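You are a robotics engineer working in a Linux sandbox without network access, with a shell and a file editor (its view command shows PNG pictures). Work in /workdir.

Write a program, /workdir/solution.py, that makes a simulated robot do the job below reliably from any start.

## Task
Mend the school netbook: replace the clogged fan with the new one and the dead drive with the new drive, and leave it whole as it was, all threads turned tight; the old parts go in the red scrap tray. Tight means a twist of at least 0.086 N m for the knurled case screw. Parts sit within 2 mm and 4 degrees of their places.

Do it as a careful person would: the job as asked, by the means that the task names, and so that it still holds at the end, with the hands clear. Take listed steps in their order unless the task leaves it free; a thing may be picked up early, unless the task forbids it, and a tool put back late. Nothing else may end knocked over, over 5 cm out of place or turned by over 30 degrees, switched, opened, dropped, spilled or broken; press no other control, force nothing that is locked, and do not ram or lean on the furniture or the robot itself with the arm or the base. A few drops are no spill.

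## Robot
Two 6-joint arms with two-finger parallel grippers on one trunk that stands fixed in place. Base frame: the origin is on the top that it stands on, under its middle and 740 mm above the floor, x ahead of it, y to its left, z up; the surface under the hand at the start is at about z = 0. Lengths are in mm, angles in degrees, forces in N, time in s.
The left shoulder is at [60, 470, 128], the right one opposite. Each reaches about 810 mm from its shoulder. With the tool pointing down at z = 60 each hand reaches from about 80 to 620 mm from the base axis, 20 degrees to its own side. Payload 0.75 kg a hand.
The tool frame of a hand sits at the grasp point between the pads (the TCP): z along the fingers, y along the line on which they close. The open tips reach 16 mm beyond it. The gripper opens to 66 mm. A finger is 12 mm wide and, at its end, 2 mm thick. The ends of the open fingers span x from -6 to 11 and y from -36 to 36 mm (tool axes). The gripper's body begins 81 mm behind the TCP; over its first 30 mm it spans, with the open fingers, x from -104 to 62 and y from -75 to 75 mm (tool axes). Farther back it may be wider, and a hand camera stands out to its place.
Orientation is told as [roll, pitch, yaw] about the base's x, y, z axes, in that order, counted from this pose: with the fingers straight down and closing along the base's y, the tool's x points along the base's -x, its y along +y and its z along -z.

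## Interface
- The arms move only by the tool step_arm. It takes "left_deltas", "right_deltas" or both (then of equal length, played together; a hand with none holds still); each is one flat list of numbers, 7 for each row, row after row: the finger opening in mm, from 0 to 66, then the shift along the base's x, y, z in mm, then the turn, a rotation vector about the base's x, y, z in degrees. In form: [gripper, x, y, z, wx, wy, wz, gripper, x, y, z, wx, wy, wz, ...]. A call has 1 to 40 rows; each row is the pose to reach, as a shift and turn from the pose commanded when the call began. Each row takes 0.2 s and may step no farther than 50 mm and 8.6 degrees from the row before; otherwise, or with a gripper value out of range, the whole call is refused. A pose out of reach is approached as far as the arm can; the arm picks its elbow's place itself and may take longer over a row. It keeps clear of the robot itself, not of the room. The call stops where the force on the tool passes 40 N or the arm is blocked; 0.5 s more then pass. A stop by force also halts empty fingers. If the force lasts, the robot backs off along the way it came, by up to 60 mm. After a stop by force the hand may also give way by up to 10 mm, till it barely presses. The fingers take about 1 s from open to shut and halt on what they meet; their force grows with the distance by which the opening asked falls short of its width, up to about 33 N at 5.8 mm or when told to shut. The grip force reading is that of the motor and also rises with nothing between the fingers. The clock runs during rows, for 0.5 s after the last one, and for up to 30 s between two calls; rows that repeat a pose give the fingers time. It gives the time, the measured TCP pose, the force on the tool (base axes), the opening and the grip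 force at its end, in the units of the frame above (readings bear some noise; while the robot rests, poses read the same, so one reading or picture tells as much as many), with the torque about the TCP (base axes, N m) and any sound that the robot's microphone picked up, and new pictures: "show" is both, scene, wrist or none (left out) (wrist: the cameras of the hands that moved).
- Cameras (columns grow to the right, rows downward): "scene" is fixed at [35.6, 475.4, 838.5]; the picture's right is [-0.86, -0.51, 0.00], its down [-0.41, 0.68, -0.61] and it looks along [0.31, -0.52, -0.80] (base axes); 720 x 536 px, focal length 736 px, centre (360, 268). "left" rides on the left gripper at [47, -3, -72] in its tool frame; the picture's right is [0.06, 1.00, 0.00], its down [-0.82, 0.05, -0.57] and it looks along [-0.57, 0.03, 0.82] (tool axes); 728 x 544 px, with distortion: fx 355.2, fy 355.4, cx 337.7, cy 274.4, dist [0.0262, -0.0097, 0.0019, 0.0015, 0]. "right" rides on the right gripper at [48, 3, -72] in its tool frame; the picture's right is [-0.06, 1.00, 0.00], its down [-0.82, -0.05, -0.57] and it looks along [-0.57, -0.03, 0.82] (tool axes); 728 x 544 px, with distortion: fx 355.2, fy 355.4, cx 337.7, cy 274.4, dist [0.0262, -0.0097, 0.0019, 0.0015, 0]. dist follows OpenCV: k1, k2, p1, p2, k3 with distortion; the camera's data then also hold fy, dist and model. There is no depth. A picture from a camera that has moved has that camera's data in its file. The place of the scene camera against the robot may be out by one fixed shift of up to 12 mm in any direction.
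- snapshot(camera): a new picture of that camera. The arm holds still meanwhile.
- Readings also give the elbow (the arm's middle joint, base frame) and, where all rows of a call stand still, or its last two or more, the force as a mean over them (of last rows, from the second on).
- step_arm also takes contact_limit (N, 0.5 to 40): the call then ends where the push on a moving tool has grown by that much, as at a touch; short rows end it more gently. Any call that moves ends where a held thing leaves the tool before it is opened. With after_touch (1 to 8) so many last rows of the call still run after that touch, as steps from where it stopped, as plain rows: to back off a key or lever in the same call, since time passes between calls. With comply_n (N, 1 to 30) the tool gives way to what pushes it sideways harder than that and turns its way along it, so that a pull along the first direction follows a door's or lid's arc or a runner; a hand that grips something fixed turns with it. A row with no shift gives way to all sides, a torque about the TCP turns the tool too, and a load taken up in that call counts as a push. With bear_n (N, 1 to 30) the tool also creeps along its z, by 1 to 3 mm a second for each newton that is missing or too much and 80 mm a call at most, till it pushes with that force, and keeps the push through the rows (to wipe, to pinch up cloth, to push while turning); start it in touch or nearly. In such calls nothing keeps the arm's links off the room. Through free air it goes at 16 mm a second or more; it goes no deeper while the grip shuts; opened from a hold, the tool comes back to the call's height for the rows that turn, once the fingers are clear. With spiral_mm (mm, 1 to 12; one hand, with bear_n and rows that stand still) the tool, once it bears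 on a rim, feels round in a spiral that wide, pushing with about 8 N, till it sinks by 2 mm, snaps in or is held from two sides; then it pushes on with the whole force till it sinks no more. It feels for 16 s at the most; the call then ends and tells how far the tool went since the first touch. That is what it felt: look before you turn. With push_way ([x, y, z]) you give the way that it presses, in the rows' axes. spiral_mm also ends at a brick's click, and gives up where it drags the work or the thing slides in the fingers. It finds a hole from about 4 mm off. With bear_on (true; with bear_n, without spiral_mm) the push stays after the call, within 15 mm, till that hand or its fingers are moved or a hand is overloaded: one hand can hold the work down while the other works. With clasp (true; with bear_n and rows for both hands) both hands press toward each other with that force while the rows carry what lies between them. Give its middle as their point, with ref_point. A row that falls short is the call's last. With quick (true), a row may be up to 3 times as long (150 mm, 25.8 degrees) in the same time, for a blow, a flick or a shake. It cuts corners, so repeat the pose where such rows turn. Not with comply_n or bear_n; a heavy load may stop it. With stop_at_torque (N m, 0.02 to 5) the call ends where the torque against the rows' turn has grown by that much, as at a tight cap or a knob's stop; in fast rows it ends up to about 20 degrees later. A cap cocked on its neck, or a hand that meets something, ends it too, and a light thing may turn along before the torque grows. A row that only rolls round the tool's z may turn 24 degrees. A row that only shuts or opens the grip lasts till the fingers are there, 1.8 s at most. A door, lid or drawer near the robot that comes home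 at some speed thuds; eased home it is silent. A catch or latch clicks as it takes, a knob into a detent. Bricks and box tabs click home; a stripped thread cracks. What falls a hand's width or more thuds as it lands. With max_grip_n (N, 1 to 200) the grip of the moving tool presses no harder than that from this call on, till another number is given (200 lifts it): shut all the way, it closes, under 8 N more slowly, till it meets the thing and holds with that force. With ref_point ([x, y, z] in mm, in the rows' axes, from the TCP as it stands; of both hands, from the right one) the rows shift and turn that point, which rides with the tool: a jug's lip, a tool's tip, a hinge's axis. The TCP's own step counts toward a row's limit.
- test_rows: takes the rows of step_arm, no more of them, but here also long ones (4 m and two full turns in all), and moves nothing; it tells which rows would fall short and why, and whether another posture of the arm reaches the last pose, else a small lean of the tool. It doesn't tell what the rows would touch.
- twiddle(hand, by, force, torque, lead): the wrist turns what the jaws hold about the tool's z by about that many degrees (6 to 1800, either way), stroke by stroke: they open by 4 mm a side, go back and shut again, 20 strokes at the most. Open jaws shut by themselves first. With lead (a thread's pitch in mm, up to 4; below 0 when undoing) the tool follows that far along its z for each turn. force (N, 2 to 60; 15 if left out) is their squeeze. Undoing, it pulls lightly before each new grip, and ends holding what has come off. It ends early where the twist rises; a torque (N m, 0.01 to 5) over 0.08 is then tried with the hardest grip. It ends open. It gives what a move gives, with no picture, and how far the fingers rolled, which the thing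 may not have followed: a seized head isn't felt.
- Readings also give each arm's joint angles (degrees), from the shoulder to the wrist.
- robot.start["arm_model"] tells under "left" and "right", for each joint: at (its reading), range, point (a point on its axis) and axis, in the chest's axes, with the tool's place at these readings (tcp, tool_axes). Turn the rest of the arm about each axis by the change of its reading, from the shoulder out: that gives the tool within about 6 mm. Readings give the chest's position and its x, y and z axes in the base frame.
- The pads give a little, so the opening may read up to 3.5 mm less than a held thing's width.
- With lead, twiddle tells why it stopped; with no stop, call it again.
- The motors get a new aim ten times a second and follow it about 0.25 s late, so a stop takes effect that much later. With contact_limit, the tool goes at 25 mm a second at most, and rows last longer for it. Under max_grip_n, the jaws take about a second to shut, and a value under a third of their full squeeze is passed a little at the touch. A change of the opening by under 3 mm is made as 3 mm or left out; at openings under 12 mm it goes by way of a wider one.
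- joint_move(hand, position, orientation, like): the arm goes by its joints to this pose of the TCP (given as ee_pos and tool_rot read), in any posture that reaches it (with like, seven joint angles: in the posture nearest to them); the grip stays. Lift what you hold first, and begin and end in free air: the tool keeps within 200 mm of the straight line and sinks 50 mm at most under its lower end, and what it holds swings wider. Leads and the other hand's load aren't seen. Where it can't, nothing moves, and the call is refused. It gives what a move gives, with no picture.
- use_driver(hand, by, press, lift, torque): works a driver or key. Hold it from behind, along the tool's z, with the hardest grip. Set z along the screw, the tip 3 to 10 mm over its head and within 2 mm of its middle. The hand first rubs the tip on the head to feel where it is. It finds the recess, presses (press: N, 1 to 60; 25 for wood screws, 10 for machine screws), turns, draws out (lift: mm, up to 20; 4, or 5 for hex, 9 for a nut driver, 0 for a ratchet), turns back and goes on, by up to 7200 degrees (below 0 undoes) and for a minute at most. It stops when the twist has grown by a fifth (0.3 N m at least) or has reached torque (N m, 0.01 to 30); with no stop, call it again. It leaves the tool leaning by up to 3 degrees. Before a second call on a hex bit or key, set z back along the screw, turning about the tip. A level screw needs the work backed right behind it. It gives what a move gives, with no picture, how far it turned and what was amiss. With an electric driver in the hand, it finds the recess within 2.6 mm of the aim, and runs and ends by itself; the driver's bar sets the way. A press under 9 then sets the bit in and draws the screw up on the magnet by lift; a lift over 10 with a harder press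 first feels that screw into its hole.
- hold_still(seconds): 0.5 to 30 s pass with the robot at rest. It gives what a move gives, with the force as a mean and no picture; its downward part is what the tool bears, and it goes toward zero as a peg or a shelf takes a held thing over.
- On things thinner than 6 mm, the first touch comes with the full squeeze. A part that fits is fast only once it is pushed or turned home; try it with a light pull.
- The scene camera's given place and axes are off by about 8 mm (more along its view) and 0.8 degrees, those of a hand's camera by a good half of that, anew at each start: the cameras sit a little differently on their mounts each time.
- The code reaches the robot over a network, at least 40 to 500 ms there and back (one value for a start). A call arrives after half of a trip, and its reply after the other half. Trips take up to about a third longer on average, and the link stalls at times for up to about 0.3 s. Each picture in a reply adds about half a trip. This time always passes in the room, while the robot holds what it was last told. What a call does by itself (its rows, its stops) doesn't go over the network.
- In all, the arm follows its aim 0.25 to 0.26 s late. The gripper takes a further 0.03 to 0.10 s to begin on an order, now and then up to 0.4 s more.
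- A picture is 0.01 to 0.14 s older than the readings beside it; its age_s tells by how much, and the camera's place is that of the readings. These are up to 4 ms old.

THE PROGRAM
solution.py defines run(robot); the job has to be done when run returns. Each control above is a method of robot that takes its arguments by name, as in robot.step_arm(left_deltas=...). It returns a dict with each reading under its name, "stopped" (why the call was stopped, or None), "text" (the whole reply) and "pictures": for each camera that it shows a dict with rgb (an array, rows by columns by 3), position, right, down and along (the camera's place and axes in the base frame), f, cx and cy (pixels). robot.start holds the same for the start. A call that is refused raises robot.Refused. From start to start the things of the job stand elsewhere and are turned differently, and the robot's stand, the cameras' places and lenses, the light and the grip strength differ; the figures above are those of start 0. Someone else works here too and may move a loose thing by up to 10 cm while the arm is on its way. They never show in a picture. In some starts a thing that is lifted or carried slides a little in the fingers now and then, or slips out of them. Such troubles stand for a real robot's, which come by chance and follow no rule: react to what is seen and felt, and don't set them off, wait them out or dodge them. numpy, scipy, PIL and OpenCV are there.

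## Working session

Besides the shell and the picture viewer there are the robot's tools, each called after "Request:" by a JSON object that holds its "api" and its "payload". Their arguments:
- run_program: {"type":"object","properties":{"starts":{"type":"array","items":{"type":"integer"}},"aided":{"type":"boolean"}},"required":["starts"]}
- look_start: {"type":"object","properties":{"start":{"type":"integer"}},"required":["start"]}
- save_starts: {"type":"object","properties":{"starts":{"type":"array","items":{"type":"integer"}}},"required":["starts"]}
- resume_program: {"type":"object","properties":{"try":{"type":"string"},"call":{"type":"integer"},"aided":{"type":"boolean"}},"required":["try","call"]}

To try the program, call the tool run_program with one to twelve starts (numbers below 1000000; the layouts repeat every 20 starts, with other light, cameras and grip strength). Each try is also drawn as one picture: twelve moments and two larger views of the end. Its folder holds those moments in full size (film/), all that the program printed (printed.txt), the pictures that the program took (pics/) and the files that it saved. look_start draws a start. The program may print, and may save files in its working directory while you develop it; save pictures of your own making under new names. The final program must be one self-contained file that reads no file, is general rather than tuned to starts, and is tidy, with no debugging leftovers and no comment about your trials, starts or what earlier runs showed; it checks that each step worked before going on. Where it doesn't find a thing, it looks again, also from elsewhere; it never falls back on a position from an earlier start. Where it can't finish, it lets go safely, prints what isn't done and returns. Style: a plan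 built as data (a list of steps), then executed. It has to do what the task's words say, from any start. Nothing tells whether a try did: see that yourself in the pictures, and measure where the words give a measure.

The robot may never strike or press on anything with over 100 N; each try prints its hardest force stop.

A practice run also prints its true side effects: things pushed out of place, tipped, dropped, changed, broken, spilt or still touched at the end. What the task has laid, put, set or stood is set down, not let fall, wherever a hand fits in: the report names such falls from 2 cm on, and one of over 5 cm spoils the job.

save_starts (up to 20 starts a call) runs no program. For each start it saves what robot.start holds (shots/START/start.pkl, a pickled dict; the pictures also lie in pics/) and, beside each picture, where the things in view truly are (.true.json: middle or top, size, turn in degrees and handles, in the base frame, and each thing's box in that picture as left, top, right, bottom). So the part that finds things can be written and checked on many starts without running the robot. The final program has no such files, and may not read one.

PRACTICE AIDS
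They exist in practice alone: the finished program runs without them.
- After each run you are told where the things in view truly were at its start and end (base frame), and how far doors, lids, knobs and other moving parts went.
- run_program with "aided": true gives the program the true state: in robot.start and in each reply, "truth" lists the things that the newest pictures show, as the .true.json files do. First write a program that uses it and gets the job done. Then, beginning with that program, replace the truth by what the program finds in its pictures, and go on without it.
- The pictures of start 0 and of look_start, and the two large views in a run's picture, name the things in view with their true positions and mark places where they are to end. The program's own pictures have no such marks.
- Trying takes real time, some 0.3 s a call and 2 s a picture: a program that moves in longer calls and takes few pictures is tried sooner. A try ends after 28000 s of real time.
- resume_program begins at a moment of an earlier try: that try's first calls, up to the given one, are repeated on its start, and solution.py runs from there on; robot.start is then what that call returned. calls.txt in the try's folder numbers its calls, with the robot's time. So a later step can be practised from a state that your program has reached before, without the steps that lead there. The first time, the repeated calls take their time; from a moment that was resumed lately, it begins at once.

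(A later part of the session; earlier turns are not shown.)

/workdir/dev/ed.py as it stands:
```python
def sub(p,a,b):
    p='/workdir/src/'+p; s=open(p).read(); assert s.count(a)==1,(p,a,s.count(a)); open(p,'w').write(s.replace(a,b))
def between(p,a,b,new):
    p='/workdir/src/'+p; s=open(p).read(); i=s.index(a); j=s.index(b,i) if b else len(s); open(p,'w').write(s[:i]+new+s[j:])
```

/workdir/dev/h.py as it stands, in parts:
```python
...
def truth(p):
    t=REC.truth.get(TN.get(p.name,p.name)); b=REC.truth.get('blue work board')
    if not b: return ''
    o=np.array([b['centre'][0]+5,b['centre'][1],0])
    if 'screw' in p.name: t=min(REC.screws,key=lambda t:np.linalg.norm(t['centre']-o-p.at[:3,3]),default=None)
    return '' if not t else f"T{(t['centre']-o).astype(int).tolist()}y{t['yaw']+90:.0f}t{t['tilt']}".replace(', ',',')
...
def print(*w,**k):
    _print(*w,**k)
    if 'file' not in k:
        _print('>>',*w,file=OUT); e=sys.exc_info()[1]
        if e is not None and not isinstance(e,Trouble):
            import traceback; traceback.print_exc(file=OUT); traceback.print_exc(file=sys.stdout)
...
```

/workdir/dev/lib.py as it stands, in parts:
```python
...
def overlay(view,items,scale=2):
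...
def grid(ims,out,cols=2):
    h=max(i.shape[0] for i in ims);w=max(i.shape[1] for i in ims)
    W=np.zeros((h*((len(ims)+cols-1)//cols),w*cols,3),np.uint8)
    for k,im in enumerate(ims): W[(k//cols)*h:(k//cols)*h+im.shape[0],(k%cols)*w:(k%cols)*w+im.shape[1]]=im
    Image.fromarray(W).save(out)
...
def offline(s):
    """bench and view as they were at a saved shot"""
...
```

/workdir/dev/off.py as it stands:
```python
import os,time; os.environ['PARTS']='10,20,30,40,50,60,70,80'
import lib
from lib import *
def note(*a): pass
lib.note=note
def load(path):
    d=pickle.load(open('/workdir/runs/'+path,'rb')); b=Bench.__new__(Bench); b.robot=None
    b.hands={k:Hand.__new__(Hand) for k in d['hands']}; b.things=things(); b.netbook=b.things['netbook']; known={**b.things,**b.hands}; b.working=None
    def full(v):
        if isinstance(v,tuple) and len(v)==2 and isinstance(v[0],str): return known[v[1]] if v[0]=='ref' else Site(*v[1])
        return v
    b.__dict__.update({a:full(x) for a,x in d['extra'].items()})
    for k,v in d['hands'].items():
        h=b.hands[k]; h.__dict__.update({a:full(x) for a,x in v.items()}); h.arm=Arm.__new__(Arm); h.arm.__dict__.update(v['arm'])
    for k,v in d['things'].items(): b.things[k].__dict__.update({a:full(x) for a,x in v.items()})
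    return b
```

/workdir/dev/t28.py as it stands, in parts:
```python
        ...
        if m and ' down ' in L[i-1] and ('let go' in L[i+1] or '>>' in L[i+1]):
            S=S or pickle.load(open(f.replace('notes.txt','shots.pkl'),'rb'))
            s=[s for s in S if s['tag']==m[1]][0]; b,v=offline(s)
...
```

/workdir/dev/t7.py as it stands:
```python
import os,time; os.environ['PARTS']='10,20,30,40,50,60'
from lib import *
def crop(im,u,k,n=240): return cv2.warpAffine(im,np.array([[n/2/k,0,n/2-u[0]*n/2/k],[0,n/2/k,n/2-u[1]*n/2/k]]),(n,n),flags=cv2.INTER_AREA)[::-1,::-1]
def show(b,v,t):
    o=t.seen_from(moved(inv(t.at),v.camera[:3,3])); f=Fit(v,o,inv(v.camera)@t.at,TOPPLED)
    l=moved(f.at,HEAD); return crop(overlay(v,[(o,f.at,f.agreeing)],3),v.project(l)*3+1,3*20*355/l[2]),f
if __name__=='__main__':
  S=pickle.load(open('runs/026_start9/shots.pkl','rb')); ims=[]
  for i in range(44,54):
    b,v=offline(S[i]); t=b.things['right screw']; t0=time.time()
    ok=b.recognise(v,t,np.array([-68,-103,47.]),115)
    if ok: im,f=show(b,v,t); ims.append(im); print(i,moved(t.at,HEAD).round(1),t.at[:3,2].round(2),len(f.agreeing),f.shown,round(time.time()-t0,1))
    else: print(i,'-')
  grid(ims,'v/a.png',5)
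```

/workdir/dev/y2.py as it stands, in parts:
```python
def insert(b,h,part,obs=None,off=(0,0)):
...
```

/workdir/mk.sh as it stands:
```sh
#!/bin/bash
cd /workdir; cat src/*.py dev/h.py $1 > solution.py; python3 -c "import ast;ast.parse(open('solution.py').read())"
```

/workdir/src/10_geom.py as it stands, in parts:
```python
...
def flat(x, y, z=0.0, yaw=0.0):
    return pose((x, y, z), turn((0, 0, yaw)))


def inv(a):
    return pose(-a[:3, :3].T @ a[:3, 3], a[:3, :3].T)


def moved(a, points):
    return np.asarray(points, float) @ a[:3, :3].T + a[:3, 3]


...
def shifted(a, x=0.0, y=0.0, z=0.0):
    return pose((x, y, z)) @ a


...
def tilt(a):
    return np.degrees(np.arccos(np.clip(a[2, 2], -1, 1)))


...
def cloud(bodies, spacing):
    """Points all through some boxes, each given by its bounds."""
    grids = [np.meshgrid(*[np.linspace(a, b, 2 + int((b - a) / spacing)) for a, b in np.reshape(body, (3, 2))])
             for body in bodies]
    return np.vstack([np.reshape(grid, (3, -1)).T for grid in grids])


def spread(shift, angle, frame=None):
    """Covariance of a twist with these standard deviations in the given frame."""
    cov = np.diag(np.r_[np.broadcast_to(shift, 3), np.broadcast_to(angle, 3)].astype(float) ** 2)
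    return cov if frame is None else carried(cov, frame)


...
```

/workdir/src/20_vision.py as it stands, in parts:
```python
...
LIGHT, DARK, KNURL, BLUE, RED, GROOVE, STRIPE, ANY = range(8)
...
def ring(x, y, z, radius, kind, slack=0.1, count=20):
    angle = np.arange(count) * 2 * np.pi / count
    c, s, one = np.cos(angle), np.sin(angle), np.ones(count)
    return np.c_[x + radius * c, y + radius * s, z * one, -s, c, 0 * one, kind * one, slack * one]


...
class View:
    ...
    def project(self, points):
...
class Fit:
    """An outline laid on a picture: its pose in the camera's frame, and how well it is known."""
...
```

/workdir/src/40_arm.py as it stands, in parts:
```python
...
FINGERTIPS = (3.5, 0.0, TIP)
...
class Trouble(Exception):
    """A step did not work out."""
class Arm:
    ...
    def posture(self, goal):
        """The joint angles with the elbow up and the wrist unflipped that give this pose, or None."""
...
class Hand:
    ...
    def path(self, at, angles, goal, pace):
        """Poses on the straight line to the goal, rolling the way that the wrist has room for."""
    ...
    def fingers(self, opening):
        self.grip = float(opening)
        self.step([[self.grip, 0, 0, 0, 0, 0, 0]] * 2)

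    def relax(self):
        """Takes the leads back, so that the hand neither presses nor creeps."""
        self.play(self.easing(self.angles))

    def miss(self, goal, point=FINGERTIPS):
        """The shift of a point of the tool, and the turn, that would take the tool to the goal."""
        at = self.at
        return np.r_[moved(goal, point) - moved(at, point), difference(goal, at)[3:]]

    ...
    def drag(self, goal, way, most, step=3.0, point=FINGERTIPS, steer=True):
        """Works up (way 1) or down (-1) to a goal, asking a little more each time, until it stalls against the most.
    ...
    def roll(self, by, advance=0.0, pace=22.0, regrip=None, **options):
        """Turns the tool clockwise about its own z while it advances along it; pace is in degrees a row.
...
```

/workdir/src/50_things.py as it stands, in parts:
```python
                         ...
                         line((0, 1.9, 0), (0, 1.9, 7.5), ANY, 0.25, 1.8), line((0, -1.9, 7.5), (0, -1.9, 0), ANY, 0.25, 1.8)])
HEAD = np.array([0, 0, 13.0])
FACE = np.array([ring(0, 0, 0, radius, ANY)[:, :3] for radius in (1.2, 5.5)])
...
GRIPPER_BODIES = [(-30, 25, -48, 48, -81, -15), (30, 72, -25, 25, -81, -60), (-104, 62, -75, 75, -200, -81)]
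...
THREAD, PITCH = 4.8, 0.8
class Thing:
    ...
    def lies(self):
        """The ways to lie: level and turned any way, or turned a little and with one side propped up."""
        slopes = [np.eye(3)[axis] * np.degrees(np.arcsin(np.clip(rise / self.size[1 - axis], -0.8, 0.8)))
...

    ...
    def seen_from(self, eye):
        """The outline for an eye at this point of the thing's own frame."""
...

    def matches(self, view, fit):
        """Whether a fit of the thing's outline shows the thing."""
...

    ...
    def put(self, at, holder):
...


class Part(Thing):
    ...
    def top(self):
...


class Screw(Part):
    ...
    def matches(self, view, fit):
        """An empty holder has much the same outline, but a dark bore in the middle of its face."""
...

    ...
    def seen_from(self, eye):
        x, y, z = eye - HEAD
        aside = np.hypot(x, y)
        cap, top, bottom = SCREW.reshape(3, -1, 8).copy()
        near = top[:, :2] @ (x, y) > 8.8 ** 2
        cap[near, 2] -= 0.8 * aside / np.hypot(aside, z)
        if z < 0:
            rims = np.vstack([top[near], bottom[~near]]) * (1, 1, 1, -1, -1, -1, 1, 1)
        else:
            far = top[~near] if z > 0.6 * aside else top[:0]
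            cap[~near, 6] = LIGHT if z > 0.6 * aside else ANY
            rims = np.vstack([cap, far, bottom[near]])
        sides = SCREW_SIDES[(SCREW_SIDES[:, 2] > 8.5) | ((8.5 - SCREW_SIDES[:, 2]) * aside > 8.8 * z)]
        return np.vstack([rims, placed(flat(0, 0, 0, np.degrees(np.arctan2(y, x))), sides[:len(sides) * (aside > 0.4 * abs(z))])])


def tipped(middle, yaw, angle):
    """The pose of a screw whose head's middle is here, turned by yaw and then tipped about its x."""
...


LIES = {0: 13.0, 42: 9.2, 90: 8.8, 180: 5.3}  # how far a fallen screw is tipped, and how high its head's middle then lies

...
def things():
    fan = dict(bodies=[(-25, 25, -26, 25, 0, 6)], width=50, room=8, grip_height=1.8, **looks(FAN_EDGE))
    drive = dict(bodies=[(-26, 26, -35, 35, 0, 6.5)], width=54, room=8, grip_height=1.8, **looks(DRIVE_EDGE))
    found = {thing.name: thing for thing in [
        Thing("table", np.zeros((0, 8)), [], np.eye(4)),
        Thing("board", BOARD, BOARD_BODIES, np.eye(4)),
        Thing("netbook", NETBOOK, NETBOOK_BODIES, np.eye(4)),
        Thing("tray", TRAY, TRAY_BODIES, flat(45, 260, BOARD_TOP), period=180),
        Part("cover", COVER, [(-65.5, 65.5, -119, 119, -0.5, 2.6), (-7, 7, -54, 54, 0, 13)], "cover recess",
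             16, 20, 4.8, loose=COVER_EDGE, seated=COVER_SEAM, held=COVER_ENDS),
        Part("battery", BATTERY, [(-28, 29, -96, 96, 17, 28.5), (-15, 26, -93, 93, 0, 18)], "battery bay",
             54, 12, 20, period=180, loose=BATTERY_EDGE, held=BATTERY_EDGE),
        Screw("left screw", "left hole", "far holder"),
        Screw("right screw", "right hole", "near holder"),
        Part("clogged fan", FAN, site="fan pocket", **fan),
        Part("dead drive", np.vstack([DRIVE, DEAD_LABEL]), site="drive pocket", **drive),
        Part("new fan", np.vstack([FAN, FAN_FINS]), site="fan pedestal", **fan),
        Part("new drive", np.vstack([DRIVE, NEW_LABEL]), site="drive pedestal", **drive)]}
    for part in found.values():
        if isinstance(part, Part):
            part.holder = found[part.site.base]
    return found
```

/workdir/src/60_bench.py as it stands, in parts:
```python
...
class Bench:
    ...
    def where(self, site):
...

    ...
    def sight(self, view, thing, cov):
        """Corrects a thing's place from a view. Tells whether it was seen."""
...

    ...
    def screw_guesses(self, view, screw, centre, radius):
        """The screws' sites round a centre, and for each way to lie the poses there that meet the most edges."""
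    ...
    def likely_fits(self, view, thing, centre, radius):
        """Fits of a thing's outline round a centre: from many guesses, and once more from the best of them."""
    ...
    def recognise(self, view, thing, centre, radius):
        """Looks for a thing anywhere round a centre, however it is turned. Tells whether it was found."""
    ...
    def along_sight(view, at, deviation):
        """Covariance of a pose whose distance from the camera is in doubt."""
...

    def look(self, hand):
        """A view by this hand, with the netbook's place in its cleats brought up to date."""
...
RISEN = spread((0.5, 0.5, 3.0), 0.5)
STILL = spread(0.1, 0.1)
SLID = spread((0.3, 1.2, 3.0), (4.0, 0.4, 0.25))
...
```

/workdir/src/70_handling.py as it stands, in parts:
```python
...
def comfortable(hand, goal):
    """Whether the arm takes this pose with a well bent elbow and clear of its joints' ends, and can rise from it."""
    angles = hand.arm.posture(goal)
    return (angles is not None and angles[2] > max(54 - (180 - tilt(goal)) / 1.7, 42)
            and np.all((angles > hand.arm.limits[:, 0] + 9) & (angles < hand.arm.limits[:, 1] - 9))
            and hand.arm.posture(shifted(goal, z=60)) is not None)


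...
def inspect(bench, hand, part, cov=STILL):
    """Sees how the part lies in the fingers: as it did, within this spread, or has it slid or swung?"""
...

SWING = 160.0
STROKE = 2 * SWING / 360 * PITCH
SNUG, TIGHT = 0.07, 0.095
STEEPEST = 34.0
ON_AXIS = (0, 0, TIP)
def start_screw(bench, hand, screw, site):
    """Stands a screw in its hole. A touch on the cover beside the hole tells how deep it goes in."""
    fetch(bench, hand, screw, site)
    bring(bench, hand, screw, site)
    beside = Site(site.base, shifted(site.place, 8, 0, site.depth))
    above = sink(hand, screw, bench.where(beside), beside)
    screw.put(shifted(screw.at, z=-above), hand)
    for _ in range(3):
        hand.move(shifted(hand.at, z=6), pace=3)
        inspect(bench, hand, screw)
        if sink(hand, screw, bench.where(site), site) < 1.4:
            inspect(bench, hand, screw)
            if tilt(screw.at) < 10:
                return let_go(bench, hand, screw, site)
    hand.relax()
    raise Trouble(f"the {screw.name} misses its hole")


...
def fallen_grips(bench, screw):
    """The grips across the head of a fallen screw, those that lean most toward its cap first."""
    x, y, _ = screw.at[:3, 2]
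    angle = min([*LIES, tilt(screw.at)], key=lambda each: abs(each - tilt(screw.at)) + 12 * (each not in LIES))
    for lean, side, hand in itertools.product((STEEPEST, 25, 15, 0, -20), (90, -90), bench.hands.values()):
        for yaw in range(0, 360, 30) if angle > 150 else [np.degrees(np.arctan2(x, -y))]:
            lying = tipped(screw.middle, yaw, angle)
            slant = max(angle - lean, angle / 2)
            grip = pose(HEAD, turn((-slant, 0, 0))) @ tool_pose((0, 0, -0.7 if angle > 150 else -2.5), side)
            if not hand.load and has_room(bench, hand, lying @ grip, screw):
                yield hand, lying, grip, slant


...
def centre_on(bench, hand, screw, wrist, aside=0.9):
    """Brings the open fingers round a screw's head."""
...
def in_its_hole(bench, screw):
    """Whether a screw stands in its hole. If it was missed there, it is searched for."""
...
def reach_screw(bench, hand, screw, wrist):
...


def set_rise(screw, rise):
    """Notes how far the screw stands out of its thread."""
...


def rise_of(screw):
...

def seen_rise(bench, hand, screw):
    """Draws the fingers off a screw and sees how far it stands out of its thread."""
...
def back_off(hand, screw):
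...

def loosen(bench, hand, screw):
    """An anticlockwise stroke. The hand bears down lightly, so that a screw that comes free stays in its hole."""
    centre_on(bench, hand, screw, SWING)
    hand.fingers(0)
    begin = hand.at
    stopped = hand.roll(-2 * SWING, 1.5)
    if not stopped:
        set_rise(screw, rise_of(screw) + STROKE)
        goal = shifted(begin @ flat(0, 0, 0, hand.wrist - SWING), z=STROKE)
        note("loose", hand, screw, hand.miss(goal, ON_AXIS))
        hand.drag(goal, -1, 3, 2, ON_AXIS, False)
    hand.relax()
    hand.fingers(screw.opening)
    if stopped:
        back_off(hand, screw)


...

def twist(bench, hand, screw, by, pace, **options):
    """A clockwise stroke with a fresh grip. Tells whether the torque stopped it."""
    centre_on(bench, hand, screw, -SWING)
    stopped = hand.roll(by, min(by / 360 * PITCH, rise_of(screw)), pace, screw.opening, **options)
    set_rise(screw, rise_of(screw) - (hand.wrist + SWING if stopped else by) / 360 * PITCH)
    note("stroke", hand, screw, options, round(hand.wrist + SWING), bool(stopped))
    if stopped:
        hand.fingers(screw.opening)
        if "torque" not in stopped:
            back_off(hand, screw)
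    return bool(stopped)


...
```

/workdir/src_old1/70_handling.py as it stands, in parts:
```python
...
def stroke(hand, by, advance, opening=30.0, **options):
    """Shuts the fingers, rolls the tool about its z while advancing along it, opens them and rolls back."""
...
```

```bash
cd /workdir && python3 - <<'E'
import sys; sys.path.insert(0,'dev')
from ed import *
sub('50_things.py','LIES = {0: 13.0, 42: 9.2, 90: 8.8, 180: 5.3}  # how far a fallen screw is tipped, and how high its head\'s middle then lies','# How far a fallen screw may be tipped, and how high the middle of its head then lies.\nLIES = {42: 9.2, 90: 8.8, 180: 5.3}')
sub('70_handling.py','''    """Whether the arm takes this pose with a well bent elbow and clear of its joints' ends, and can rise from it."""
    angles = hand.arm.posture(goal)
    return (angles is not None and''','''    """Whether the arm takes this pose clear of the trunk and its joints' ends, with a bent elbow and room to rise."""
    angles = hand.arm.posture(goal)
    from_trunk = np.linalg.norm(moved(inv(hand.arm.base) @ goal, cloud(GRIPPER_BODIES, 40))[:, :2], axis=1).min()
    return (angles is not None and from_trunk > 40 and''')
sub('70_handling.py','''            inspect(bench, hand, screw)
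            if tilt(screw.at) < 10:
                return let_go''','''            screw.put(bench.where(site), hand)
            seen = bench.sight(bench.look(hand), screw, LEANING)
            note("lean", hand, screw, seen, round(tilt(screw.at), 1))
            if seen and tilt(screw.at) < 7:
                return let_go''')
sub('60_bench.py','STILL = spread','LEANING = spread(0.3, (7, 7, 0.1))\nSTILL = spread')
between('70_handling.py','def loosen(','def twist(','''def loosen(bench, hand, screw, by):
    """An anticlockwise stroke. The hand bears down lightly, so that a screw that comes free stays in its hole."""
    centre_on(bench, hand, screw, SWING)
    hand.fingers(0)
    begin, rise = hand.at, rise_of(screw)
    stopped = hand.roll(-by, 1.5)
    if not stopped:
        set_rise(screw, rise + by / 360 * PITCH)
        goal = shifted(begin @ flat(0, 0, 0, hand.wrist - SWING), z=rise_of(screw) - rise)
        note("loose", hand, screw, hand.miss(goal, ON_AXIS))
        hand.drag(goal, -1, 3, 2, ON_AXIS, False)
    hand.relax()
    hand.fingers(screw.opening)
    if stopped:
        back_off(hand, screw)


def undo(bench, hand, screw):
    """Turns a screw out of its thread, and a little more."""
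    if not in_its_hole(bench, screw):
        return
    reach_screw(bench, hand, screw, SWING)
    angle = (THREAD - rise_of(screw)) / PITCH * 360 + SPARE
    strokes = int(np.ceil(angle / (2 * SWING)))
    for _ in range(strokes):
        loosen(bench, hand, screw, angle / strokes)
    rise = seen_rise(bench, hand, screw)
    if rise < THREAD / 2:
        set_rise(screw, rise)
        raise Trouble(f"the {screw.name} is still in its thread")


''')
sub('70_handling.py','SWING = 160.0\nSTROKE = 2 * SWING / 360 * PITCH\n','SWING, SPARE = 160.0, 150.0\n')
E
cat > dev/t29.py <<'E'
from off import *
import multiprocessing as mp
cv2.setNumThreads(1)
D=[]
for run in sys.argv[1].split(','):
  for d in sorted(glob.glob(f'/workdir/runs/{run}*/')):
    try: S=pickle.load(open(d+'shots.pkl','rb')); L=pickle.load(open(d+'log.pkl','rb'))
    except Exception: continue
    if 'truth' not in L[0][2]: continue
    n0=int(S[0]['tag'])-2 if int(S[0]['tag'])>10 else 0
    if n0: continue
    b0=[t for t in L[0][2]['truth'] if t['name']=='blue work board'][0]; o=np.array([b0['centre'][0]+5,b0['centre'][1],0]); k=0
    for i,s in enumerate(S):
        if s['width']<60 or not 120<moved(s['tool'],FINGERTIPS)[2]<138: continue
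        c=moved(s['tool'],FINGERTIPS)
        tr=[(np.array(t['centre'])-o,t['tilt']) for t in L[int(s['tag'])][2].get('truth',[]) if 'screw' in t['name']]
        tr=[t for t in tr if np.linalg.norm((t[0]-c)[:2])<15 and t[1]>10]
        if tr and k<14: D.append((d[14:-1],i,s,tr[0])); k+=1
def job(d):
    run,i,s,(p,tl)=d; b,v=offline(s); t=b.things['right screw']; t.leads=[]
    for n in ('left screw','right screw'): b.things[n].put(flat(900,900),None)
    ok=b.recognise(v,t,p,15); at=t.at
    f=b.likely_fits(v,t,p,15)[0]
    return run,i,tl,ok,round(tilt(at)),round(np.linalg.norm(moved(at,(0,0,9.3))-p),1) if ok else -1,round(f.share,2),len(f.agreeing),f.samples,round(tilt(v.camera@f.at))
with mp.Pool(2) as p: R=p.map(job,D)
good=[r for r in R if r[3] and abs(r[2]-r[4])<20]
print(len(R),'good',len(good))
for r in R:
    if r not in good: print(r)
E
OMP_NUM_THREADS=1 python3 dev/t29.py 027,029,030,036
```

```text
66 good 43
('027_start1', 39, 90, True, 2, np.float64(25.3), 1.0, 40, 40, 2)
('027_start1', 40, 90, True, 2, np.float64(25.0), 0.98, 49, 50, 2)
('029_start7', 126, 180, False, 0, -1, 0.6, 30, 50, 40)
('029_start7', 127, 180, False, 0, -1, 0.62, 31, 50, 45)
('029_start7', 128, 180, False, 0, -1, 0.56, 28, 50, 38)
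('030_start21', 110, 180, True, 1, np.float64(29.2), 1.0, 40, 40, 1)
('030_start21', 111, 180, True, 0, np.float64(29.1), 1.0, 40, 40, 0)
('030_start21', 112, 180, True, 3, np.float64(29.6), 0.97, 39, 40, 3)
('030_start21', 117, 180, True, 1, np.float64(29.3), 1.0, 40, 40, 1)
('030_start21', 118, 180, True, 1, np.float64(29.0), 1.0, 40, 40, 1)
('030_start21', 119, 180, True, 4, np.float64(29.8), 1.0, 40, 40, 4)
('030_start21', 136, 180, True, 1, np.float64(29.2), 1.0, 40, 40, 1)
('030_start21', 137, 180, True, 1, np.float64(29.1), 1.0, 40, 40, 1)
('030_start21', 138, 180, True, 2, np.float64(29.6), 0.97, 39, 40, 2)
('030_start21', 143, 180, True, 1, np.float64(29.3), 1.0, 40, 40, 1)
('030_start21', 144, 180, True, 1, np.float64(29.1), 1.0, 40, 40, 1)
('030_start21', 145, 180, True, 2, np.float64(29.5), 0.93, 37, 40, 2)
('036_start39', 123, 180, False, 0, -1, 0.56, 28, 50, 46)
('036_start39', 125, 180, False, 0, -1, 0.62, 31, 50, 44)
('036_start39', 127, 180, False, 0, -1, 0.56, 29, 52, 40)
('036_start39', 129, 180, False, 0, -1, 0.62, 31, 50, 46)
('036_start39', 135, 180, False, 0, -1, 0.48, 23, 48, 100)
('036_start39', 137, 180, False, 0, -1, 0.42, 22, 52, 37)
```

```bash
cd /workdir && cat > dev/t30.py <<'E'
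from off import *
from t7 import crop
ims=[]
for run,idx in (('029_start7',(126,127,128)),('036_start39',(122,123,124,125,135,136,137))):
    S=pickle.load(open(f'/workdir/runs/{run}/shots.pkl','rb')); L=pickle.load(open(f'/workdir/runs/{run}/log.pkl','rb'))
    b0=[t for t in L[0][2]['truth'] if t['name']=='blue work board'][0]; o=np.array([b0['centre'][0]+5,b0['centre'][1],0])
    for i in idx:
        s=S[i]; b,v=offline(s); t=b.things['right screw']
        p=[np.array(x['centre'])-o for x in L[int(s['tag'])][2]['truth'] if 'screw' in x['name'] and x['tilt']>170][0]
        at=tipped(p-(0,0,4),0,180); eye=v.camera[:3,3]
        G=[g for g in b.screw_guesses(v,t,p,15) if tilt(g)>170]
        ol=t.seen_from(moved(inv(at),eye)); f=Fit(v,ol,inv(v.camera)@at,b.along_sight(v,at,2)+t.fallen)
        print(run,i,round(f.share,2),len(f.agreeing),len(ol),t.matches(v,f),'guess dist',[round(np.linalg.norm(moved(g,HEAD)-moved(at,HEAD))) for g in G])
        l=moved(f.at,HEAD); ims.append(np.vstack([crop(overlay(v,it,4),v.project(l)*4+1.5,4*18*355/l[2],180) for it in ([],[(ol,f.at,f.agreeing)])]))
grid(ims,'/workdir/v/a.png',10)
E
python3 dev/t30.py
```

```text
029_start7 126 0.7 14 20 False guess dist [3, 29, 3, 2]
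029_start7 127 0.85 17 20 True guess dist [2, 2, 2, 2]
029_start7 128 0.7 14 20 False guess dist [26, 3, 9, 7]
036_start39 122 0.8 16 20 True guess dist [2, 2, 2, 2]
036_start39 123 0.7 14 20 False guess dist [11, 31, 11, 23]
036_start39 124 0.95 19 20 True guess dist [10, 10, 10, 10]
036_start39 125 0.75 15 20 False guess dist [20, 9, 19, 31]
036_start39 135 0.7 14 20 False guess dist [16, 14, 57, 9]
036_start39 136 1.0 20 20 True guess dist [56, 54, 15, 11]
036_start39 137 0.7 14 20 False guess dist [17, 9, 14, 9]
```

View /workdir/v/a.png

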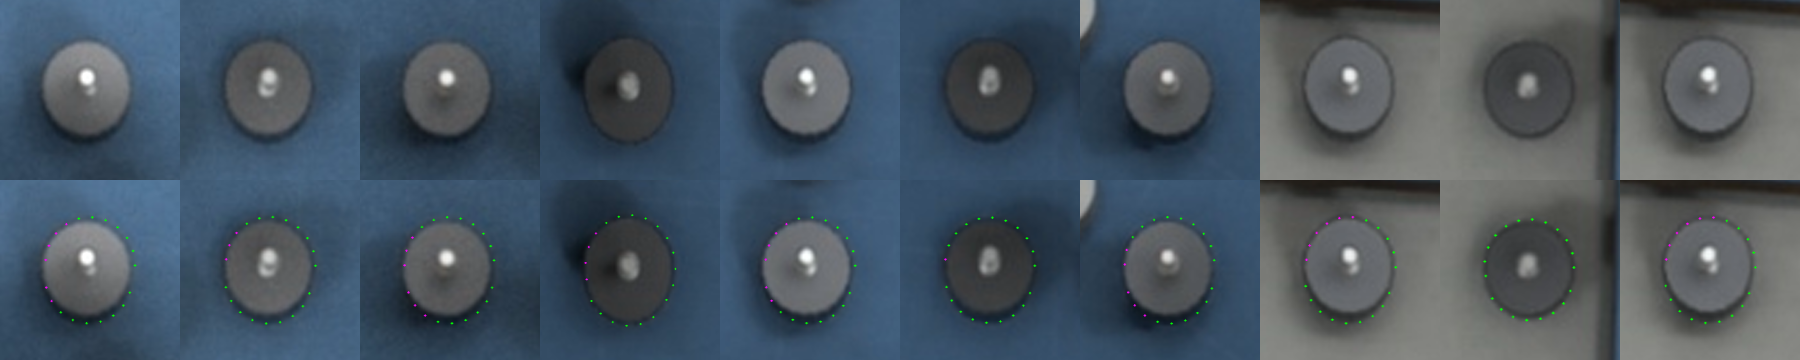

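```bash
cd /workdir && python3 - <<'E'
import sys; sys.path.insert(0,'dev')
from ed import *
sub('50_things.py','''            rims = np.vstack([top[near], bottom[~near]]) * (1, 1, 1, -1, -1, -1, 1, 1)
''','''            rims = np.vstack([top[near], bottom[~near]])
            if -z > 1.2 * aside:
                bottom[:, 6] = ANY
                rims = np.vstack([top[near], bottom[~near], SCREW_END])
            rims[:, 3:6] *= -1
''')
sub('50_things.py','HEAD = np.array','SCREW_END = ring(0, 0, 0.5, 1.9, LIGHT, 0.4, 10)\nHEAD = np.array')
E
python3 dev/t30.py; sed -i "s/    for n in ('left screw','right screw'): b.things\[n\].put(flat(900,900),None)/    t=min((b.things[n] for n in ('left screw','right screw')),key=lambda x:(x.holder is not None,np.linalg.norm(x.middle-p)))/" dev/t29.py;  OMP_NUM_THREADS=1 python3 dev/t29.py 027,029,030,036
```

```text
029_start7 126 0.93 28 30 True guess dist [2, 2, 2, 2]
029_start7 127 1.0 30 30 True guess dist [2, 2, 2, 2]
029_start7 128 0.8 24 30 True guess dist [2, 26, 2, 2]
036_start39 122 0.97 29 30 True guess dist [2, 2, 2, 2]
036_start39 123 0.9 27 30 True guess dist [11, 11, 25, 27]
036_start39 124 0.9 27 30 True guess dist [11, 11, 25, 10]
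036_start39 125 0.9 27 30 True guess dist [19, 29, 25, 11]
036_start39 135 0.93 28 30 True guess dist [18, 13, 56, 57]
036_start39 136 0.9 27 30 True guess dist [54, 17, 54, 11]
036_start39 137 0.9 27 30 True guess dist [11, 11, 18, 13]
66 good 63
('029_start15', 94, 46, False, 0, -1, 0.56, 29, 52, 43)
('029_start7', 107, 90, False, 0, -1, 0.67, 32, 48, 94)
('030_start21', 112, 180, False, 179, -1, 0.97, 39, 40, 3)
```

```bash
cd /workdir && cat >> dev/t29.py <<'E'
import collections
G=collections.defaultdict(list)
for r in good: G[round(r[2]/10)*10].append(r[4]-r[2])
for k in sorted(G): print(k,sorted(G[k]))
print('dist',np.percentile([r[5] for r in good],[50,90,100]))
E
OMP_NUM_THREADS=1 python3 dev/t29.py 026,027,028,029,030,036
```

```text
71 good 68
('029_start15', 94, 46, False, 0, -1, 0.56, 29, 52, 43)
('029_start7', 107, 90, False, 0, -1, 0.67, 32, 48, 94)
('030_start21', 112, 180, False, 179, -1, 0.97, 39, 40, 3)
30 [3, 5, 7]
50 [-3, 0]
90 [1, 1, 1, 2, 2, 2, 2, 2, 2, 2, 2, 2, 2, 2, 3, 3, 3, 3, 3, 3, 3, 3, 3, 3, 3, 3, 3, 3, 3, 3, 3, 3, 3, 3, 3, 4, 4, 4, 4, 6]
180 [-4, -4, -4, -4, -4, -4, -4, -3, -3, -3, -3, -3, -3, -3, -3, -3, -3, -3, -3, -3, -3, -2, -2]
dist [1.2 2.  3.2]
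```

```bash
cd /workdir && sed -i 's/+ 12 \* (each not in LIES)/+ 7 * (each not in LIES)/' src/70_handling.py && ./mk.sh dev/none.py
```

```text
(no output)
```

Request:
{"api": "run_program", "payload": {"starts": [32,39,107,140,42,43,44,45,46,47,49,50], "aided": true}}

```text
start 32: the program ran to its end; ended at 1240 s after 791 calls; force stops 0; side effects: none; picture: runs/041_start32/film.png
truly, at the start (base frame, mm): new fan middle [410.0, -245.0, 25.0], turned -90.0 degrees; new drive middle [410.0, -350.0, 24.0], turned -90.0 degrees; service cover middle [322.0, -45.0, 54.0], turned -90.0 degrees; knurled case screw middle [277.0, 58.0, 52.0], turned -90.0 degrees; knurled case screw middle [277.0, -148.0, 52.0], turned -90.0 degrees; long-life battery middle [407.0, -45.0, 47.0], turned -90.0 degrees; clogged fan middle [320.0, 5.0, 41.0], turned -90.0 degrees; scrap tray top [390.0, 215.0, 16.0], turned -90.0 degrees; school netbook middle [345.0, -45.0, 33.0], turned -90.0 degrees; red scrap tray middle [390.0, 215.0, 23.0], turned -90.0 degrees; blue work board middle [340.0, -45.0, 11.0], turned -90.0 degrees; netbook leaflet middle [613.0, -42.0, 133.0], turned -91.0 degrees
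truly, at the end (base frame, mm): service cover middle [322.0, -44.0, 54.0], turned -90.0 degrees; long-life battery middle [408.0, -44.0, 47.0], turned -90.0 degrees; clogged fan middle [390.0, 257.0, 21.0], turned -90.0 degrees; dead drive middle [391.0, 184.0, 20.0], turned -90.0 degrees; scrap tray top [390.0, 215.0, 16.0], turned -90.0 degrees; red scrap tray middle [390.0, 215.0, 23.0], turned -90.0 degrees; school netbook middle [345.0, -44.0, 33.0], turned -90.0 degrees; blue work board middle [340.0, -45.0, 11.0], turned -90.0 degrees; netbook leaflet middle [613.0, -42.0, 133.0], turned -91.0 degrees
The netbook is mended.

start 39: the program ran to its end; ended at 1548 s after 864 calls; force stops 0; side effects: none; picture: runs/041_start39/film.png
truly, at the start (base frame, mm): new fan middle [410.0, -245.0, 25.0], turned -90.0 degrees; new drive middle [410.0, -350.0, 24.0], turned -90.0 degrees; service cover middle [321.0, -45.0, 54.0], turned -90.0 degrees; knurled case screw middle [277.0, 58.0, 52.0], turned -90.0 degrees; knurled case screw middle [277.0, -148.0, 52.0], turned -90.0 degrees; long-life battery middle [407.0, -45.0, 47.0], turned -90.0 degrees; clogged fan middle [320.0, 5.0, 41.0], turned -90.0 degrees; scrap tray top [390.0, 215.0, 16.0], turned -90.0 degrees; red scrap tray middle [390.0, 215.0, 23.0], turned -90.0 degrees; school netbook middle [345.0, -45.0, 33.0], turned -90.0 degrees; blue work board middle [340.0, -45.0, 11.0], turned -90.0 degrees; netbook leaflet middle [605.0, -45.0, 133.0], turned -90.0 degrees
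truly, at the end (base frame, mm): new fan middle [320.0, 5.0, 41.0], turned -90.0 degrees; service cover middle [322.0, -45.0, 54.0], turned -90.0 degrees; knurled case screw middle [277.0, 58.0, 52.0], turned 35.0 degrees; knurled case screw middle [277.0, -148.0, 52.0], turned 34.0 degrees; long-life battery middle [407.0, -45.0, 47.0], turned -90.0 degrees; clogged fan middle [391.0, 257.0, 21.0], turned -90.0 degrees; dead drive middle [391.0, 181.0, 20.0], turned -90.0 degrees; scrap tray top [390.0, 215.0, 16.0], turned -90.0 degrees; red scrap tray middle [390.0, 215.0, 23.0], turned -90.0 degrees; school netbook middle [345.0, -45.0, 33.0], turned -90.0 degrees; blue work board middle [340.0, -45.0, 11.0], turned -90.0 degrees; netbook leaflet middle [605.0, -45.0, 133.0], turned -90.0 degrees
The netbook is mended.

start 107: the program ran to its end; ended at 1304 s after 879 calls; force stops 0; side effects: none; picture: runs/041_start107/film.png
truly, at the start (base frame, mm): new fan middle [410.0, -245.0, 25.0], turned -90.0 degrees; new drive middle [410.0, -350.0, 24.0], turned -90.0 degrees; service cover middle [321.0, -45.0, 54.0], turned -90.0 degrees; knurled case screw middle [277.0, 58.0, 52.0], turned -90.0 degrees; knurled case screw middle [277.0, -148.0, 52.0], turned -90.0 degrees; long-life battery middle [407.0, -45.0, 47.0], turned -90.0 degrees; clogged fan middle [320.0, 5.0, 41.0], turned -90.0 degrees; scrap tray top [390.0, 215.0, 16.0], turned -90.0 degrees; school netbook middle [345.0, -45.0, 33.0], turned -90.0 degrees; red scrap tray middle [390.0, 215.0, 23.0], turned -90.0 degrees; blue work board middle [340.0, -45.0, 11.0], turned -90.0 degrees; netbook leaflet middle [608.0, -60.0, 133.0], turned -89.0 degrees
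truly, at the end (base frame, mm): service cover middle [321.0, -44.0, 54.0], turned -90.0 degrees; knurled case screw middle [277.0, -147.0, 52.0], turned 34.0 degrees; long-life battery middle [407.0, -44.0, 47.0], turned -90.0 degrees; clogged fan middle [391.0, 258.0, 21.0], turned -90.0 degrees; dead drive middle [392.0, 182.0, 20.0], turned -90.0 degrees; scrap tray top [390.0, 215.0, 16.0], turned -90.0 degrees; red scrap tray middle [390.0, 215.0, 23.0], turned -90.0 degrees; school netbook middle [345.0, -44.0, 33.0], turned -90.0 degrees; blue work board middle [340.0, -45.0, 11.0], turned -90.0 degrees; netbook leaflet middle [608.0, -60.0, 133.0], turned -89.0 degrees
The netbook is mended.

start 140: the program ran to its end; ended at 1314 s after 878 calls; force stops 0; side effects: none; picture: runs/041_start140/film.png
truly, at the start (base frame, mm): new fan middle [410.0, -195.0, 25.0], turned -90.0 degrees; new drive middle [410.0, -300.0, 24.0], turned -90.0 degrees; service cover middle [322.0, 5.0, 54.0], turned -90.0 degrees; knurled case screw middle [277.0, 108.0, 52.0], turned -90.0 degrees; knurled case screw middle [277.0, -98.0, 52.0], turned -90.0 degrees; long-life battery middle [407.0, 5.0, 47.0], turned -90.0 degrees; clogged fan middle [320.0, 55.0, 41.0], turned -90.0 degrees; scrap tray top [390.0, 265.0, 16.0], turned -90.0 degrees; school netbook middle [345.0, 5.0, 33.0], turned -90.0 degrees; blue work board middle [340.0, 5.0, 11.0], turned -90.0 degrees; red scrap tray middle [390.0, 265.0, 23.0], turned -90.0 degrees; netbook leaflet middle [604.0, 41.0, 133.0], turned -90.0 degrees
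truly, at the end (base frame, mm): service cover middle [322.0, 5.0, 54.0], turned -90.0 degrees; knurled case screw middle [277.0, 108.0, 52.0], turned -15.0 degrees; knurled case screw middle [277.0, -98.0, 52.0], turned 35.0 degrees; long-life battery middle [407.0, 5.0, 47.0], turned -90.0 degrees; clogged fan middle [391.0, 307.0, 21.0], turned -90.0 degrees; dead drive middle [389.0, 234.0, 20.0], turned -90.0 degrees; scrap tray top [390.0, 265.0, 16.0], turned -90.0 degrees; red scrap tray middle [390.0, 265.0, 23.0], turned -90.0 degrees; school netbook middle [345.0, 5.0, 33.0], turned -90.0 degrees; blue work board middle [340.0, 5.0, 11.0], turned -90.0 degrees; netbook leaflet middle [604.0, 41.0, 133.0], turned -90.0 degrees
take the battery out: the battery slipped out of the right hand
The netbook is mended.

start 42: the program ran to its end; ended at 1387 s after 938 calls; force stops 0; side effects: none; picture: runs/041_start42/film.png
truly, at the start (base frame, mm): new fan middle [410.0, -245.0, 25.0], turned -90.0 degrees; new drive middle [410.0, -350.0, 24.0], turned -90.0 degrees; service cover middle [321.0, -45.0, 54.0], turned -90.0 degrees; knurled case screw middle [277.0, 58.0, 52.0], turned -90.0 degrees; knurled case screw middle [277.0, -148.0, 52.0], turned -90.0 degrees; long-life battery middle [407.0, -45.0, 47.0], turned -90.0 degrees; clogged fan middle [320.0, 5.0, 41.0], turned -90.0 degrees; scrap tray top [390.0, 215.0, 16.0], turned -90.0 degrees; red scrap tray middle [390.0, 215.0, 23.0], turned -90.0 degrees; school netbook middle [345.0, -45.0, 33.0], turned -90.0 degrees; blue work board middle [340.0, -45.0, 11.0], turned -90.0 degrees; netbook leaflet middle [612.0, -9.0, 133.0], turned -89.0 degrees
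truly, at the end (base frame, mm): new fan middle [321.0, 6.0, 41.0], turned -90.0 degrees; service cover middle [323.0, -44.0, 54.0], turned -90.0 degrees; knurled case screw middle [278.0, 59.0, 52.0], turned 43.0 degrees; knurled case screw middle [278.0, -147.0, 52.0], turned 31.0 degrees; long-life battery middle [408.0, -44.0, 47.0], turned -90.0 degrees; clogged fan middle [390.0, 257.0, 21.0], turned -90.0 degrees; dead drive middle [390.0, 182.0, 20.0], turned -90.0 degrees; scrap tray top [391.0, 215.0, 16.0], turned -90.0 degrees; red scrap tray middle [391.0, 215.0, 23.0], turned -90.0 degrees; school netbook middle [346.0, -44.0, 33.0], turned -90.0 degrees; blue work board middle [340.0, -45.0, 11.0], turned -90.0 degrees; netbook leaflet middle [612.0, -9.0, 133.0], turned -89.0 degrees
stand the right screw in a holder: the fingers don't get round the right screw
fit the new drive: the new drive slipped out of the right hand
put the battery in: the battery doesn't go into its bay
The netbook is mended.

start 43: the program ran to its end; ended at 1354 s after 786 calls; force stops 0; side effects: none; picture: runs/041_start43/film.png
truly, at the start (base frame, mm): new fan middle [410.0, -245.0, 25.0], turned -90.0 degrees; new drive middle [410.0, -350.0, 24.0], turned -90.0 degrees; service cover middle [321.0, -45.0, 54.0], turned -90.0 degrees; knurled case screw middle [277.0, 58.0, 52.0], turned -90.0 degrees; knurled case screw middle [277.0, -148.0, 52.0], turned -90.0 degrees; long-life battery middle [407.0, -45.0, 47.0], turned -90.0 degrees; clogged fan middle [320.0, 5.0, 41.0], turned -90.0 degrees; scrap tray top [390.0, 215.0, 16.0], turned -90.0 degrees; red scrap tray middle [390.0, 215.0, 23.0], turned -90.0 degrees; school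 netbook middle [345.0, -45.0, 33.0], turned -90.0 degrees; blue work board middle [340.0, -45.0, 11.0], turned -90.0 degrees; netbook leaflet middle [610.0, -70.0, 133.0], turned -90.0 degrees
truly, at the end (base frame, mm): new fan middle [320.0, 5.0, 41.0], turned -91.0 degrees; service cover middle [321.0, -45.0, 54.0], turned -90.0 degrees; knurled case screw middle [277.0, 58.0, 52.0], turned 31.0 degrees; knurled case screw middle [276.0, -148.0, 52.0], turned 14.0 degrees; long-life battery middle [407.0, -45.0, 47.0], turned -90.0 degrees; clogged fan middle [389.0, 258.0, 21.0], turned -90.0 degrees; dead drive middle [389.0, 183.0, 20.0], turned -90.0 degrees; scrap tray top [390.0, 215.0, 16.0], turned -90.0 degrees; red scrap tray middle [390.0, 215.0, 23.0], turned -90.0 degrees; school netbook middle [345.0, -45.0, 33.0], turned -90.0 degrees; blue work board middle [340.0, -45.0, 11.0], turned -90.0 degrees; netbook leaflet middle [610.0, -70.0, 133.0], turned -90.0 degrees
put the battery in: the battery doesn't go into its bay
The netbook is mended.

start 44: the program ran to its end; ended at 1260 s after 824 calls; force stops 0; side effects: none; picture: runs/041_start44/film.png
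truly, at the start (base frame, mm): new fan middle [410.0, -245.0, 25.0], turned -90.0 degrees; new drive middle [410.0, -350.0, 24.0], turned -90.0 degrees; service cover middle [321.0, -45.0, 54.0], turned -90.0 degrees; knurled case screw middle [277.0, 58.0, 52.0], turned -90.0 degrees; knurled case screw middle [277.0, -148.0, 52.0], turned -90.0 degrees; long-life battery middle [407.0, -45.0, 47.0], turned -90.0 degrees; clogged fan middle [320.0, 5.0, 41.0], turned -90.0 degrees; scrap tray top [390.0, 215.0, 16.0], turned -90.0 degrees; school netbook middle [345.0, -45.0, 33.0], turned -90.0 degrees; blue work board middle [340.0, -45.0, 11.0], turned -90.0 degrees; red scrap tray middle [390.0, 215.0, 23.0], turned -90.0 degrees; netbook leaflet middle [610.0, -46.0, 133.0], turned -92.0 degrees
truly, at the end (base frame, mm): new fan middle [320.0, 5.0, 41.0], turned -90.0 degrees; service cover middle [321.0, -45.0, 54.0], turned -90.0 degrees; knurled case screw middle [276.0, 58.0, 52.0], turned -27.0 degrees; knurled case screw middle [277.0, -148.0, 52.0], turned -2.0 degrees; long-life battery middle [407.0, -45.0, 47.0], turned -90.0 degrees; clogged fan middle [389.0, 258.0, 21.0], turned -90.0 degrees; dead drive middle [390.0, 182.0, 20.0], turned -90.0 degrees; scrap tray top [390.0, 215.0, 16.0], turned -90.0 degrees; red scrap tray middle [390.0, 215.0, 23.0], turned -90.0 degrees; school netbook middle [345.0, -45.0, 33.0], turned -90.0 degrees; blue work board middle [340.0, -45.0, 11.0], turned -90.0 degrees; netbook leaflet middle [610.0, -46.0, 133.0], turned -92.0 degrees
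fit the new fan: the new fan isn't where it was
The netbook is mended.

start 45: the program ran to its end; ended at 1340 s after 806 calls; force stops 0; side effects: none; picture: runs/041_start45/film.png
truly, at the start (base frame, mm): new fan middle [410.0, -245.0, 25.0], turned -90.0 degrees; new drive middle [410.0, -350.0, 24.0], turned -90.0 degrees; service cover middle [321.0, -45.0, 54.0], turned -90.0 degrees; knurled case screw middle [277.0, 58.0, 52.0], turned -90.0 degrees; knurled case screw middle [277.0, -148.0, 52.0], turned -90.0 degrees; long-life battery middle [407.0, -45.0, 47.0], turned -90.0 degrees; clogged fan middle [320.0, 5.0, 41.0], turned -90.0 degrees; scrap tray top [390.0, 215.0, 16.0], turned -90.0 degrees; school netbook middle [345.0, -45.0, 33.0], turned -90.0 degrees; red scrap tray middle [390.0, 215.0, 23.0], turned -90.0 degrees; blue work board middle [340.0, -45.0, 11.0], turned -90.0 degrees; netbook leaflet middle [610.0, -42.0, 133.0], turned -88.0 degrees
truly, at the end (base frame, mm): service cover middle [321.0, -44.0, 54.0], turned -90.0 degrees; knurled case screw middle [277.0, 59.0, 52.0], turned 27.0 degrees; knurled case screw middle [277.0, -147.0, 52.0], turned 33.0 degrees; long-life battery middle [408.0, -44.0, 47.0], turned -90.0 degrees; clogged fan middle [389.0, 256.0, 21.0], turned -90.0 degrees; dead drive middle [390.0, 182.0, 20.0], turned -90.0 degrees; scrap tray top [391.0, 215.0, 16.0], turned -90.0 degrees; red scrap tray middle [391.0, 215.0, 23.0], turned -90.0 degrees; school netbook middle [345.0, -44.0, 33.0], turned -90.0 degrees; blue work board middle [340.0, -45.0, 11.0], turned -90.0 degrees; netbook leaflet middle [610.0, -42.0, 133.0], turned -88.0 degrees
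The netbook is mended.

start 46: the program ran to its end; ended at 1285 s after 845 calls; force stops 0; side effects: none; picture: runs/041_start46/film.png
truly, at the start (base frame, mm): new fan middle [410.0, -245.0, 25.0], turned -90.0 degrees; new drive middle [410.0, -350.0, 24.0], turned -90.0 degrees; service cover middle [322.0, -45.0, 54.0], turned -90.0 degrees; knurled case screw middle [277.0, 58.0, 52.0], turned -90.0 degrees; knurled case screw middle [277.0, -148.0, 52.0], turned -90.0 degrees; long-life battery middle [407.0, -45.0, 47.0], turned -90.0 degrees; clogged fan middle [320.0, 5.0, 41.0], turned -90.0 degrees; scrap tray top [390.0, 215.0, 16.0], turned -90.0 degrees; red scrap tray middle [390.0, 215.0, 23.0], turned -90.0 degrees; school netbook middle [345.0, -45.0, 33.0], turned -90.0 degrees; blue work board middle [340.0, -45.0, 11.0], turned -90.0 degrees; netbook leaflet middle [607.0, -57.0, 133.0], turned -89.0 degrees
truly, at the end (base frame, mm): new fan middle [319.0, 4.0, 41.0], turned -90.0 degrees; service cover middle [321.0, -46.0, 54.0], turned -90.0 degrees; knurled case screw middle [276.0, 58.0, 52.0], turned 39.0 degrees; knurled case screw middle [276.0, -148.0, 52.0], turned 34.0 degrees; long-life battery middle [407.0, -45.0, 47.0], turned -90.0 degrees; clogged fan middle [391.0, 258.0, 21.0], turned -90.0 degrees; dead drive middle [389.0, 184.0, 20.0], turned -90.0 degrees; scrap tray top [390.0, 215.0, 16.0], turned -90.0 degrees; red scrap tray middle [390.0, 215.0, 23.0], turned -90.0 degrees; school netbook middle [344.0, -45.0, 33.0], turned -90.0 degrees; blue work board middle [340.0, -45.0, 11.0], turned -90.0 degrees; netbook leaflet middle [607.0, -57.0, 133.0], turned -89.0 degrees
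scrap the dead drive: the dead drive slipped out of the left hand
The netbook is mended.

start 47: the program ran to its end; ended at 1274 s after 867 calls; force stops 0; side effects: none; picture: runs/041_start47/film.png
truly, at the start (base frame, mm): new fan middle [410.0, -245.0, 25.0], turned -90.0 degrees; new drive middle [410.0, -350.0, 24.0], turned -90.0 degrees; service cover middle [321.0, -45.0, 54.0], turned -90.0 degrees; knurled case screw middle [277.0, 58.0, 52.0], turned -90.0 degrees; knurled case screw middle [277.0, -148.0, 52.0], turned -90.0 degrees; long-life battery middle [407.0, -45.0, 47.0], turned -90.0 degrees; clogged fan middle [320.0, 5.0, 41.0], turned -90.0 degrees; scrap tray top [390.0, 215.0, 16.0], turned -90.0 degrees; red scrap tray middle [390.0, 215.0, 23.0], turned -90.0 degrees; school netbook middle [345.0, -45.0, 33.0], turned -90.0 degrees; blue work board middle [340.0, -45.0, 11.0], turned -90.0 degrees; netbook leaflet middle [608.0, -60.0, 133.0], turned -89.0 degrees
truly, at the end (base frame, mm): service cover middle [321.0, -44.0, 54.0], turned -90.0 degrees; knurled case screw middle [277.0, 59.0, 52.0], turned 37.0 degrees; long-life battery middle [407.0, -44.0, 47.0], turned -90.0 degrees; clogged fan middle [390.0, 256.0, 21.0], turned -90.0 degrees; dead drive middle [390.0, 182.0, 20.0], turned -90.0 degrees; scrap tray top [390.0, 215.0, 16.0], turned -90.0 degrees; red scrap tray middle [390.0, 215.0, 23.0], turned -90.0 degrees; school netbook middle [345.0, -44.0, 33.0], turned -90.0 degrees; blue work board middle [340.0, -45.0, 11.0], turned -90.0 degrees; netbook leaflet middle [608.0, -60.0, 133.0], turned -89.0 degrees
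The netbook is mended.

start 49: the program ran to its end; ended at 1435 s after 866 calls; force stops 0; side effects: none; picture: runs/041_start49/film.png
truly, at the start (base frame, mm): new fan middle [410.0, -245.0, 25.0], turned -90.0 degrees; new drive middle [410.0, -350.0, 24.0], turned -90.0 degrees; service cover middle [321.0, -45.0, 54.0], turned -90.0 degrees; knurled case screw middle [277.0, 58.0, 52.0], turned -90.0 degrees; knurled case screw middle [277.0, -148.0, 52.0], turned -90.0 degrees; long-life battery middle [407.0, -45.0, 47.0], turned -90.0 degrees; clogged fan middle [320.0, 5.0, 41.0], turned -90.0 degrees; scrap tray top [390.0, 215.0, 16.0], turned -90.0 degrees; red scrap tray middle [390.0, 215.0, 23.0], turned -90.0 degrees; school netbook middle [345.0, -45.0, 33.0], turned -90.0 degrees; blue work board middle [340.0, -45.0, 11.0], turned -90.0 degrees; netbook leaflet middle [610.0, -30.0, 133.0], turned -90.0 degrees
truly, at the end (base frame, mm): new fan middle [320.0, 5.0, 41.0], turned -90.0 degrees; service cover middle [322.0, -45.0, 54.0], turned -90.0 degrees; knurled case screw middle [277.0, 58.0, 52.0], turned -13.0 degrees; knurled case screw middle [277.0, -148.0, 52.0], turned 30.0 degrees; long-life battery middle [407.0, -45.0, 47.0], turned -90.0 degrees; clogged fan middle [391.0, 258.0, 21.0], turned -90.0 degrees; dead drive middle [390.0, 182.0, 20.0], turned -90.0 degrees; scrap tray top [390.0, 215.0, 16.0], turned -90.0 degrees; red scrap tray middle [390.0, 215.0, 23.0], turned -90.0 degrees; school netbook middle [345.0, -45.0, 33.0], turned -90.0 degrees; blue work board middle [340.0, -45.0, 11.0], turned -90.0 degrees; netbook leaflet middle [610.0, -30.0, 133.0], turned -90.0 degrees
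The netbook is mended.

start 50: the program ran to its end; ended at 1226 s after 856 calls; force stops 0; side effects: none; picture: runs/041_start50/film.png
truly, at the start (base frame, mm): new fan middle [410.0, -245.0, 25.0], turned -90.0 degrees; new drive middle [410.0, -350.0, 24.0], turned -90.0 degrees; service cover middle [322.0, -45.0, 54.0], turned -90.0 degrees; knurled case screw middle [277.0, 58.0, 52.0], turned -90.0 degrees; knurled case screw middle [277.0, -148.0, 52.0], turned -90.0 degrees; long-life battery middle [407.0, -45.0, 47.0], turned -90.0 degrees; clogged fan middle [320.0, 5.0, 41.0], turned -90.0 degrees; scrap tray top [390.0, 215.0, 16.0], turned -90.0 degrees; school netbook middle [345.0, -45.0, 33.0], turned -90.0 degrees; red scrap tray middle [390.0, 215.0, 23.0], turned -90.0 degrees; blue work board middle [340.0, -45.0, 11.0], turned -90.0 degrees; netbook leaflet middle [607.0, -31.0, 133.0], turned -89.0 degrees
truly, at the end (base frame, mm): service cover middle [322.0, -44.0, 54.0], turned -90.0 degrees; knurled case screw middle [278.0, 59.0, 52.0], turned 34.0 degrees; knurled case screw middle [277.0, -147.0, 52.0], turned 32.0 degrees; long-life battery middle [408.0, -45.0, 47.0], turned -90.0 degrees; clogged fan middle [390.0, 257.0, 21.0], turned -90.0 degrees; dead drive middle [391.0, 183.0, 20.0], turned -90.0 degrees; scrap tray top [391.0, 215.0, 16.0], turned -90.0 degrees; red scrap tray middle [391.0, 215.0, 23.0], turned -90.0 degrees; school netbook middle [346.0, -45.0, 33.0], turned -90.0 degrees; blue work board middle [340.0, -45.0, 11.0], turned -90.0 degrees; netbook leaflet middle [607.0, -31.0, 133.0], turned -89.0 degrees
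The netbook is mended.
```

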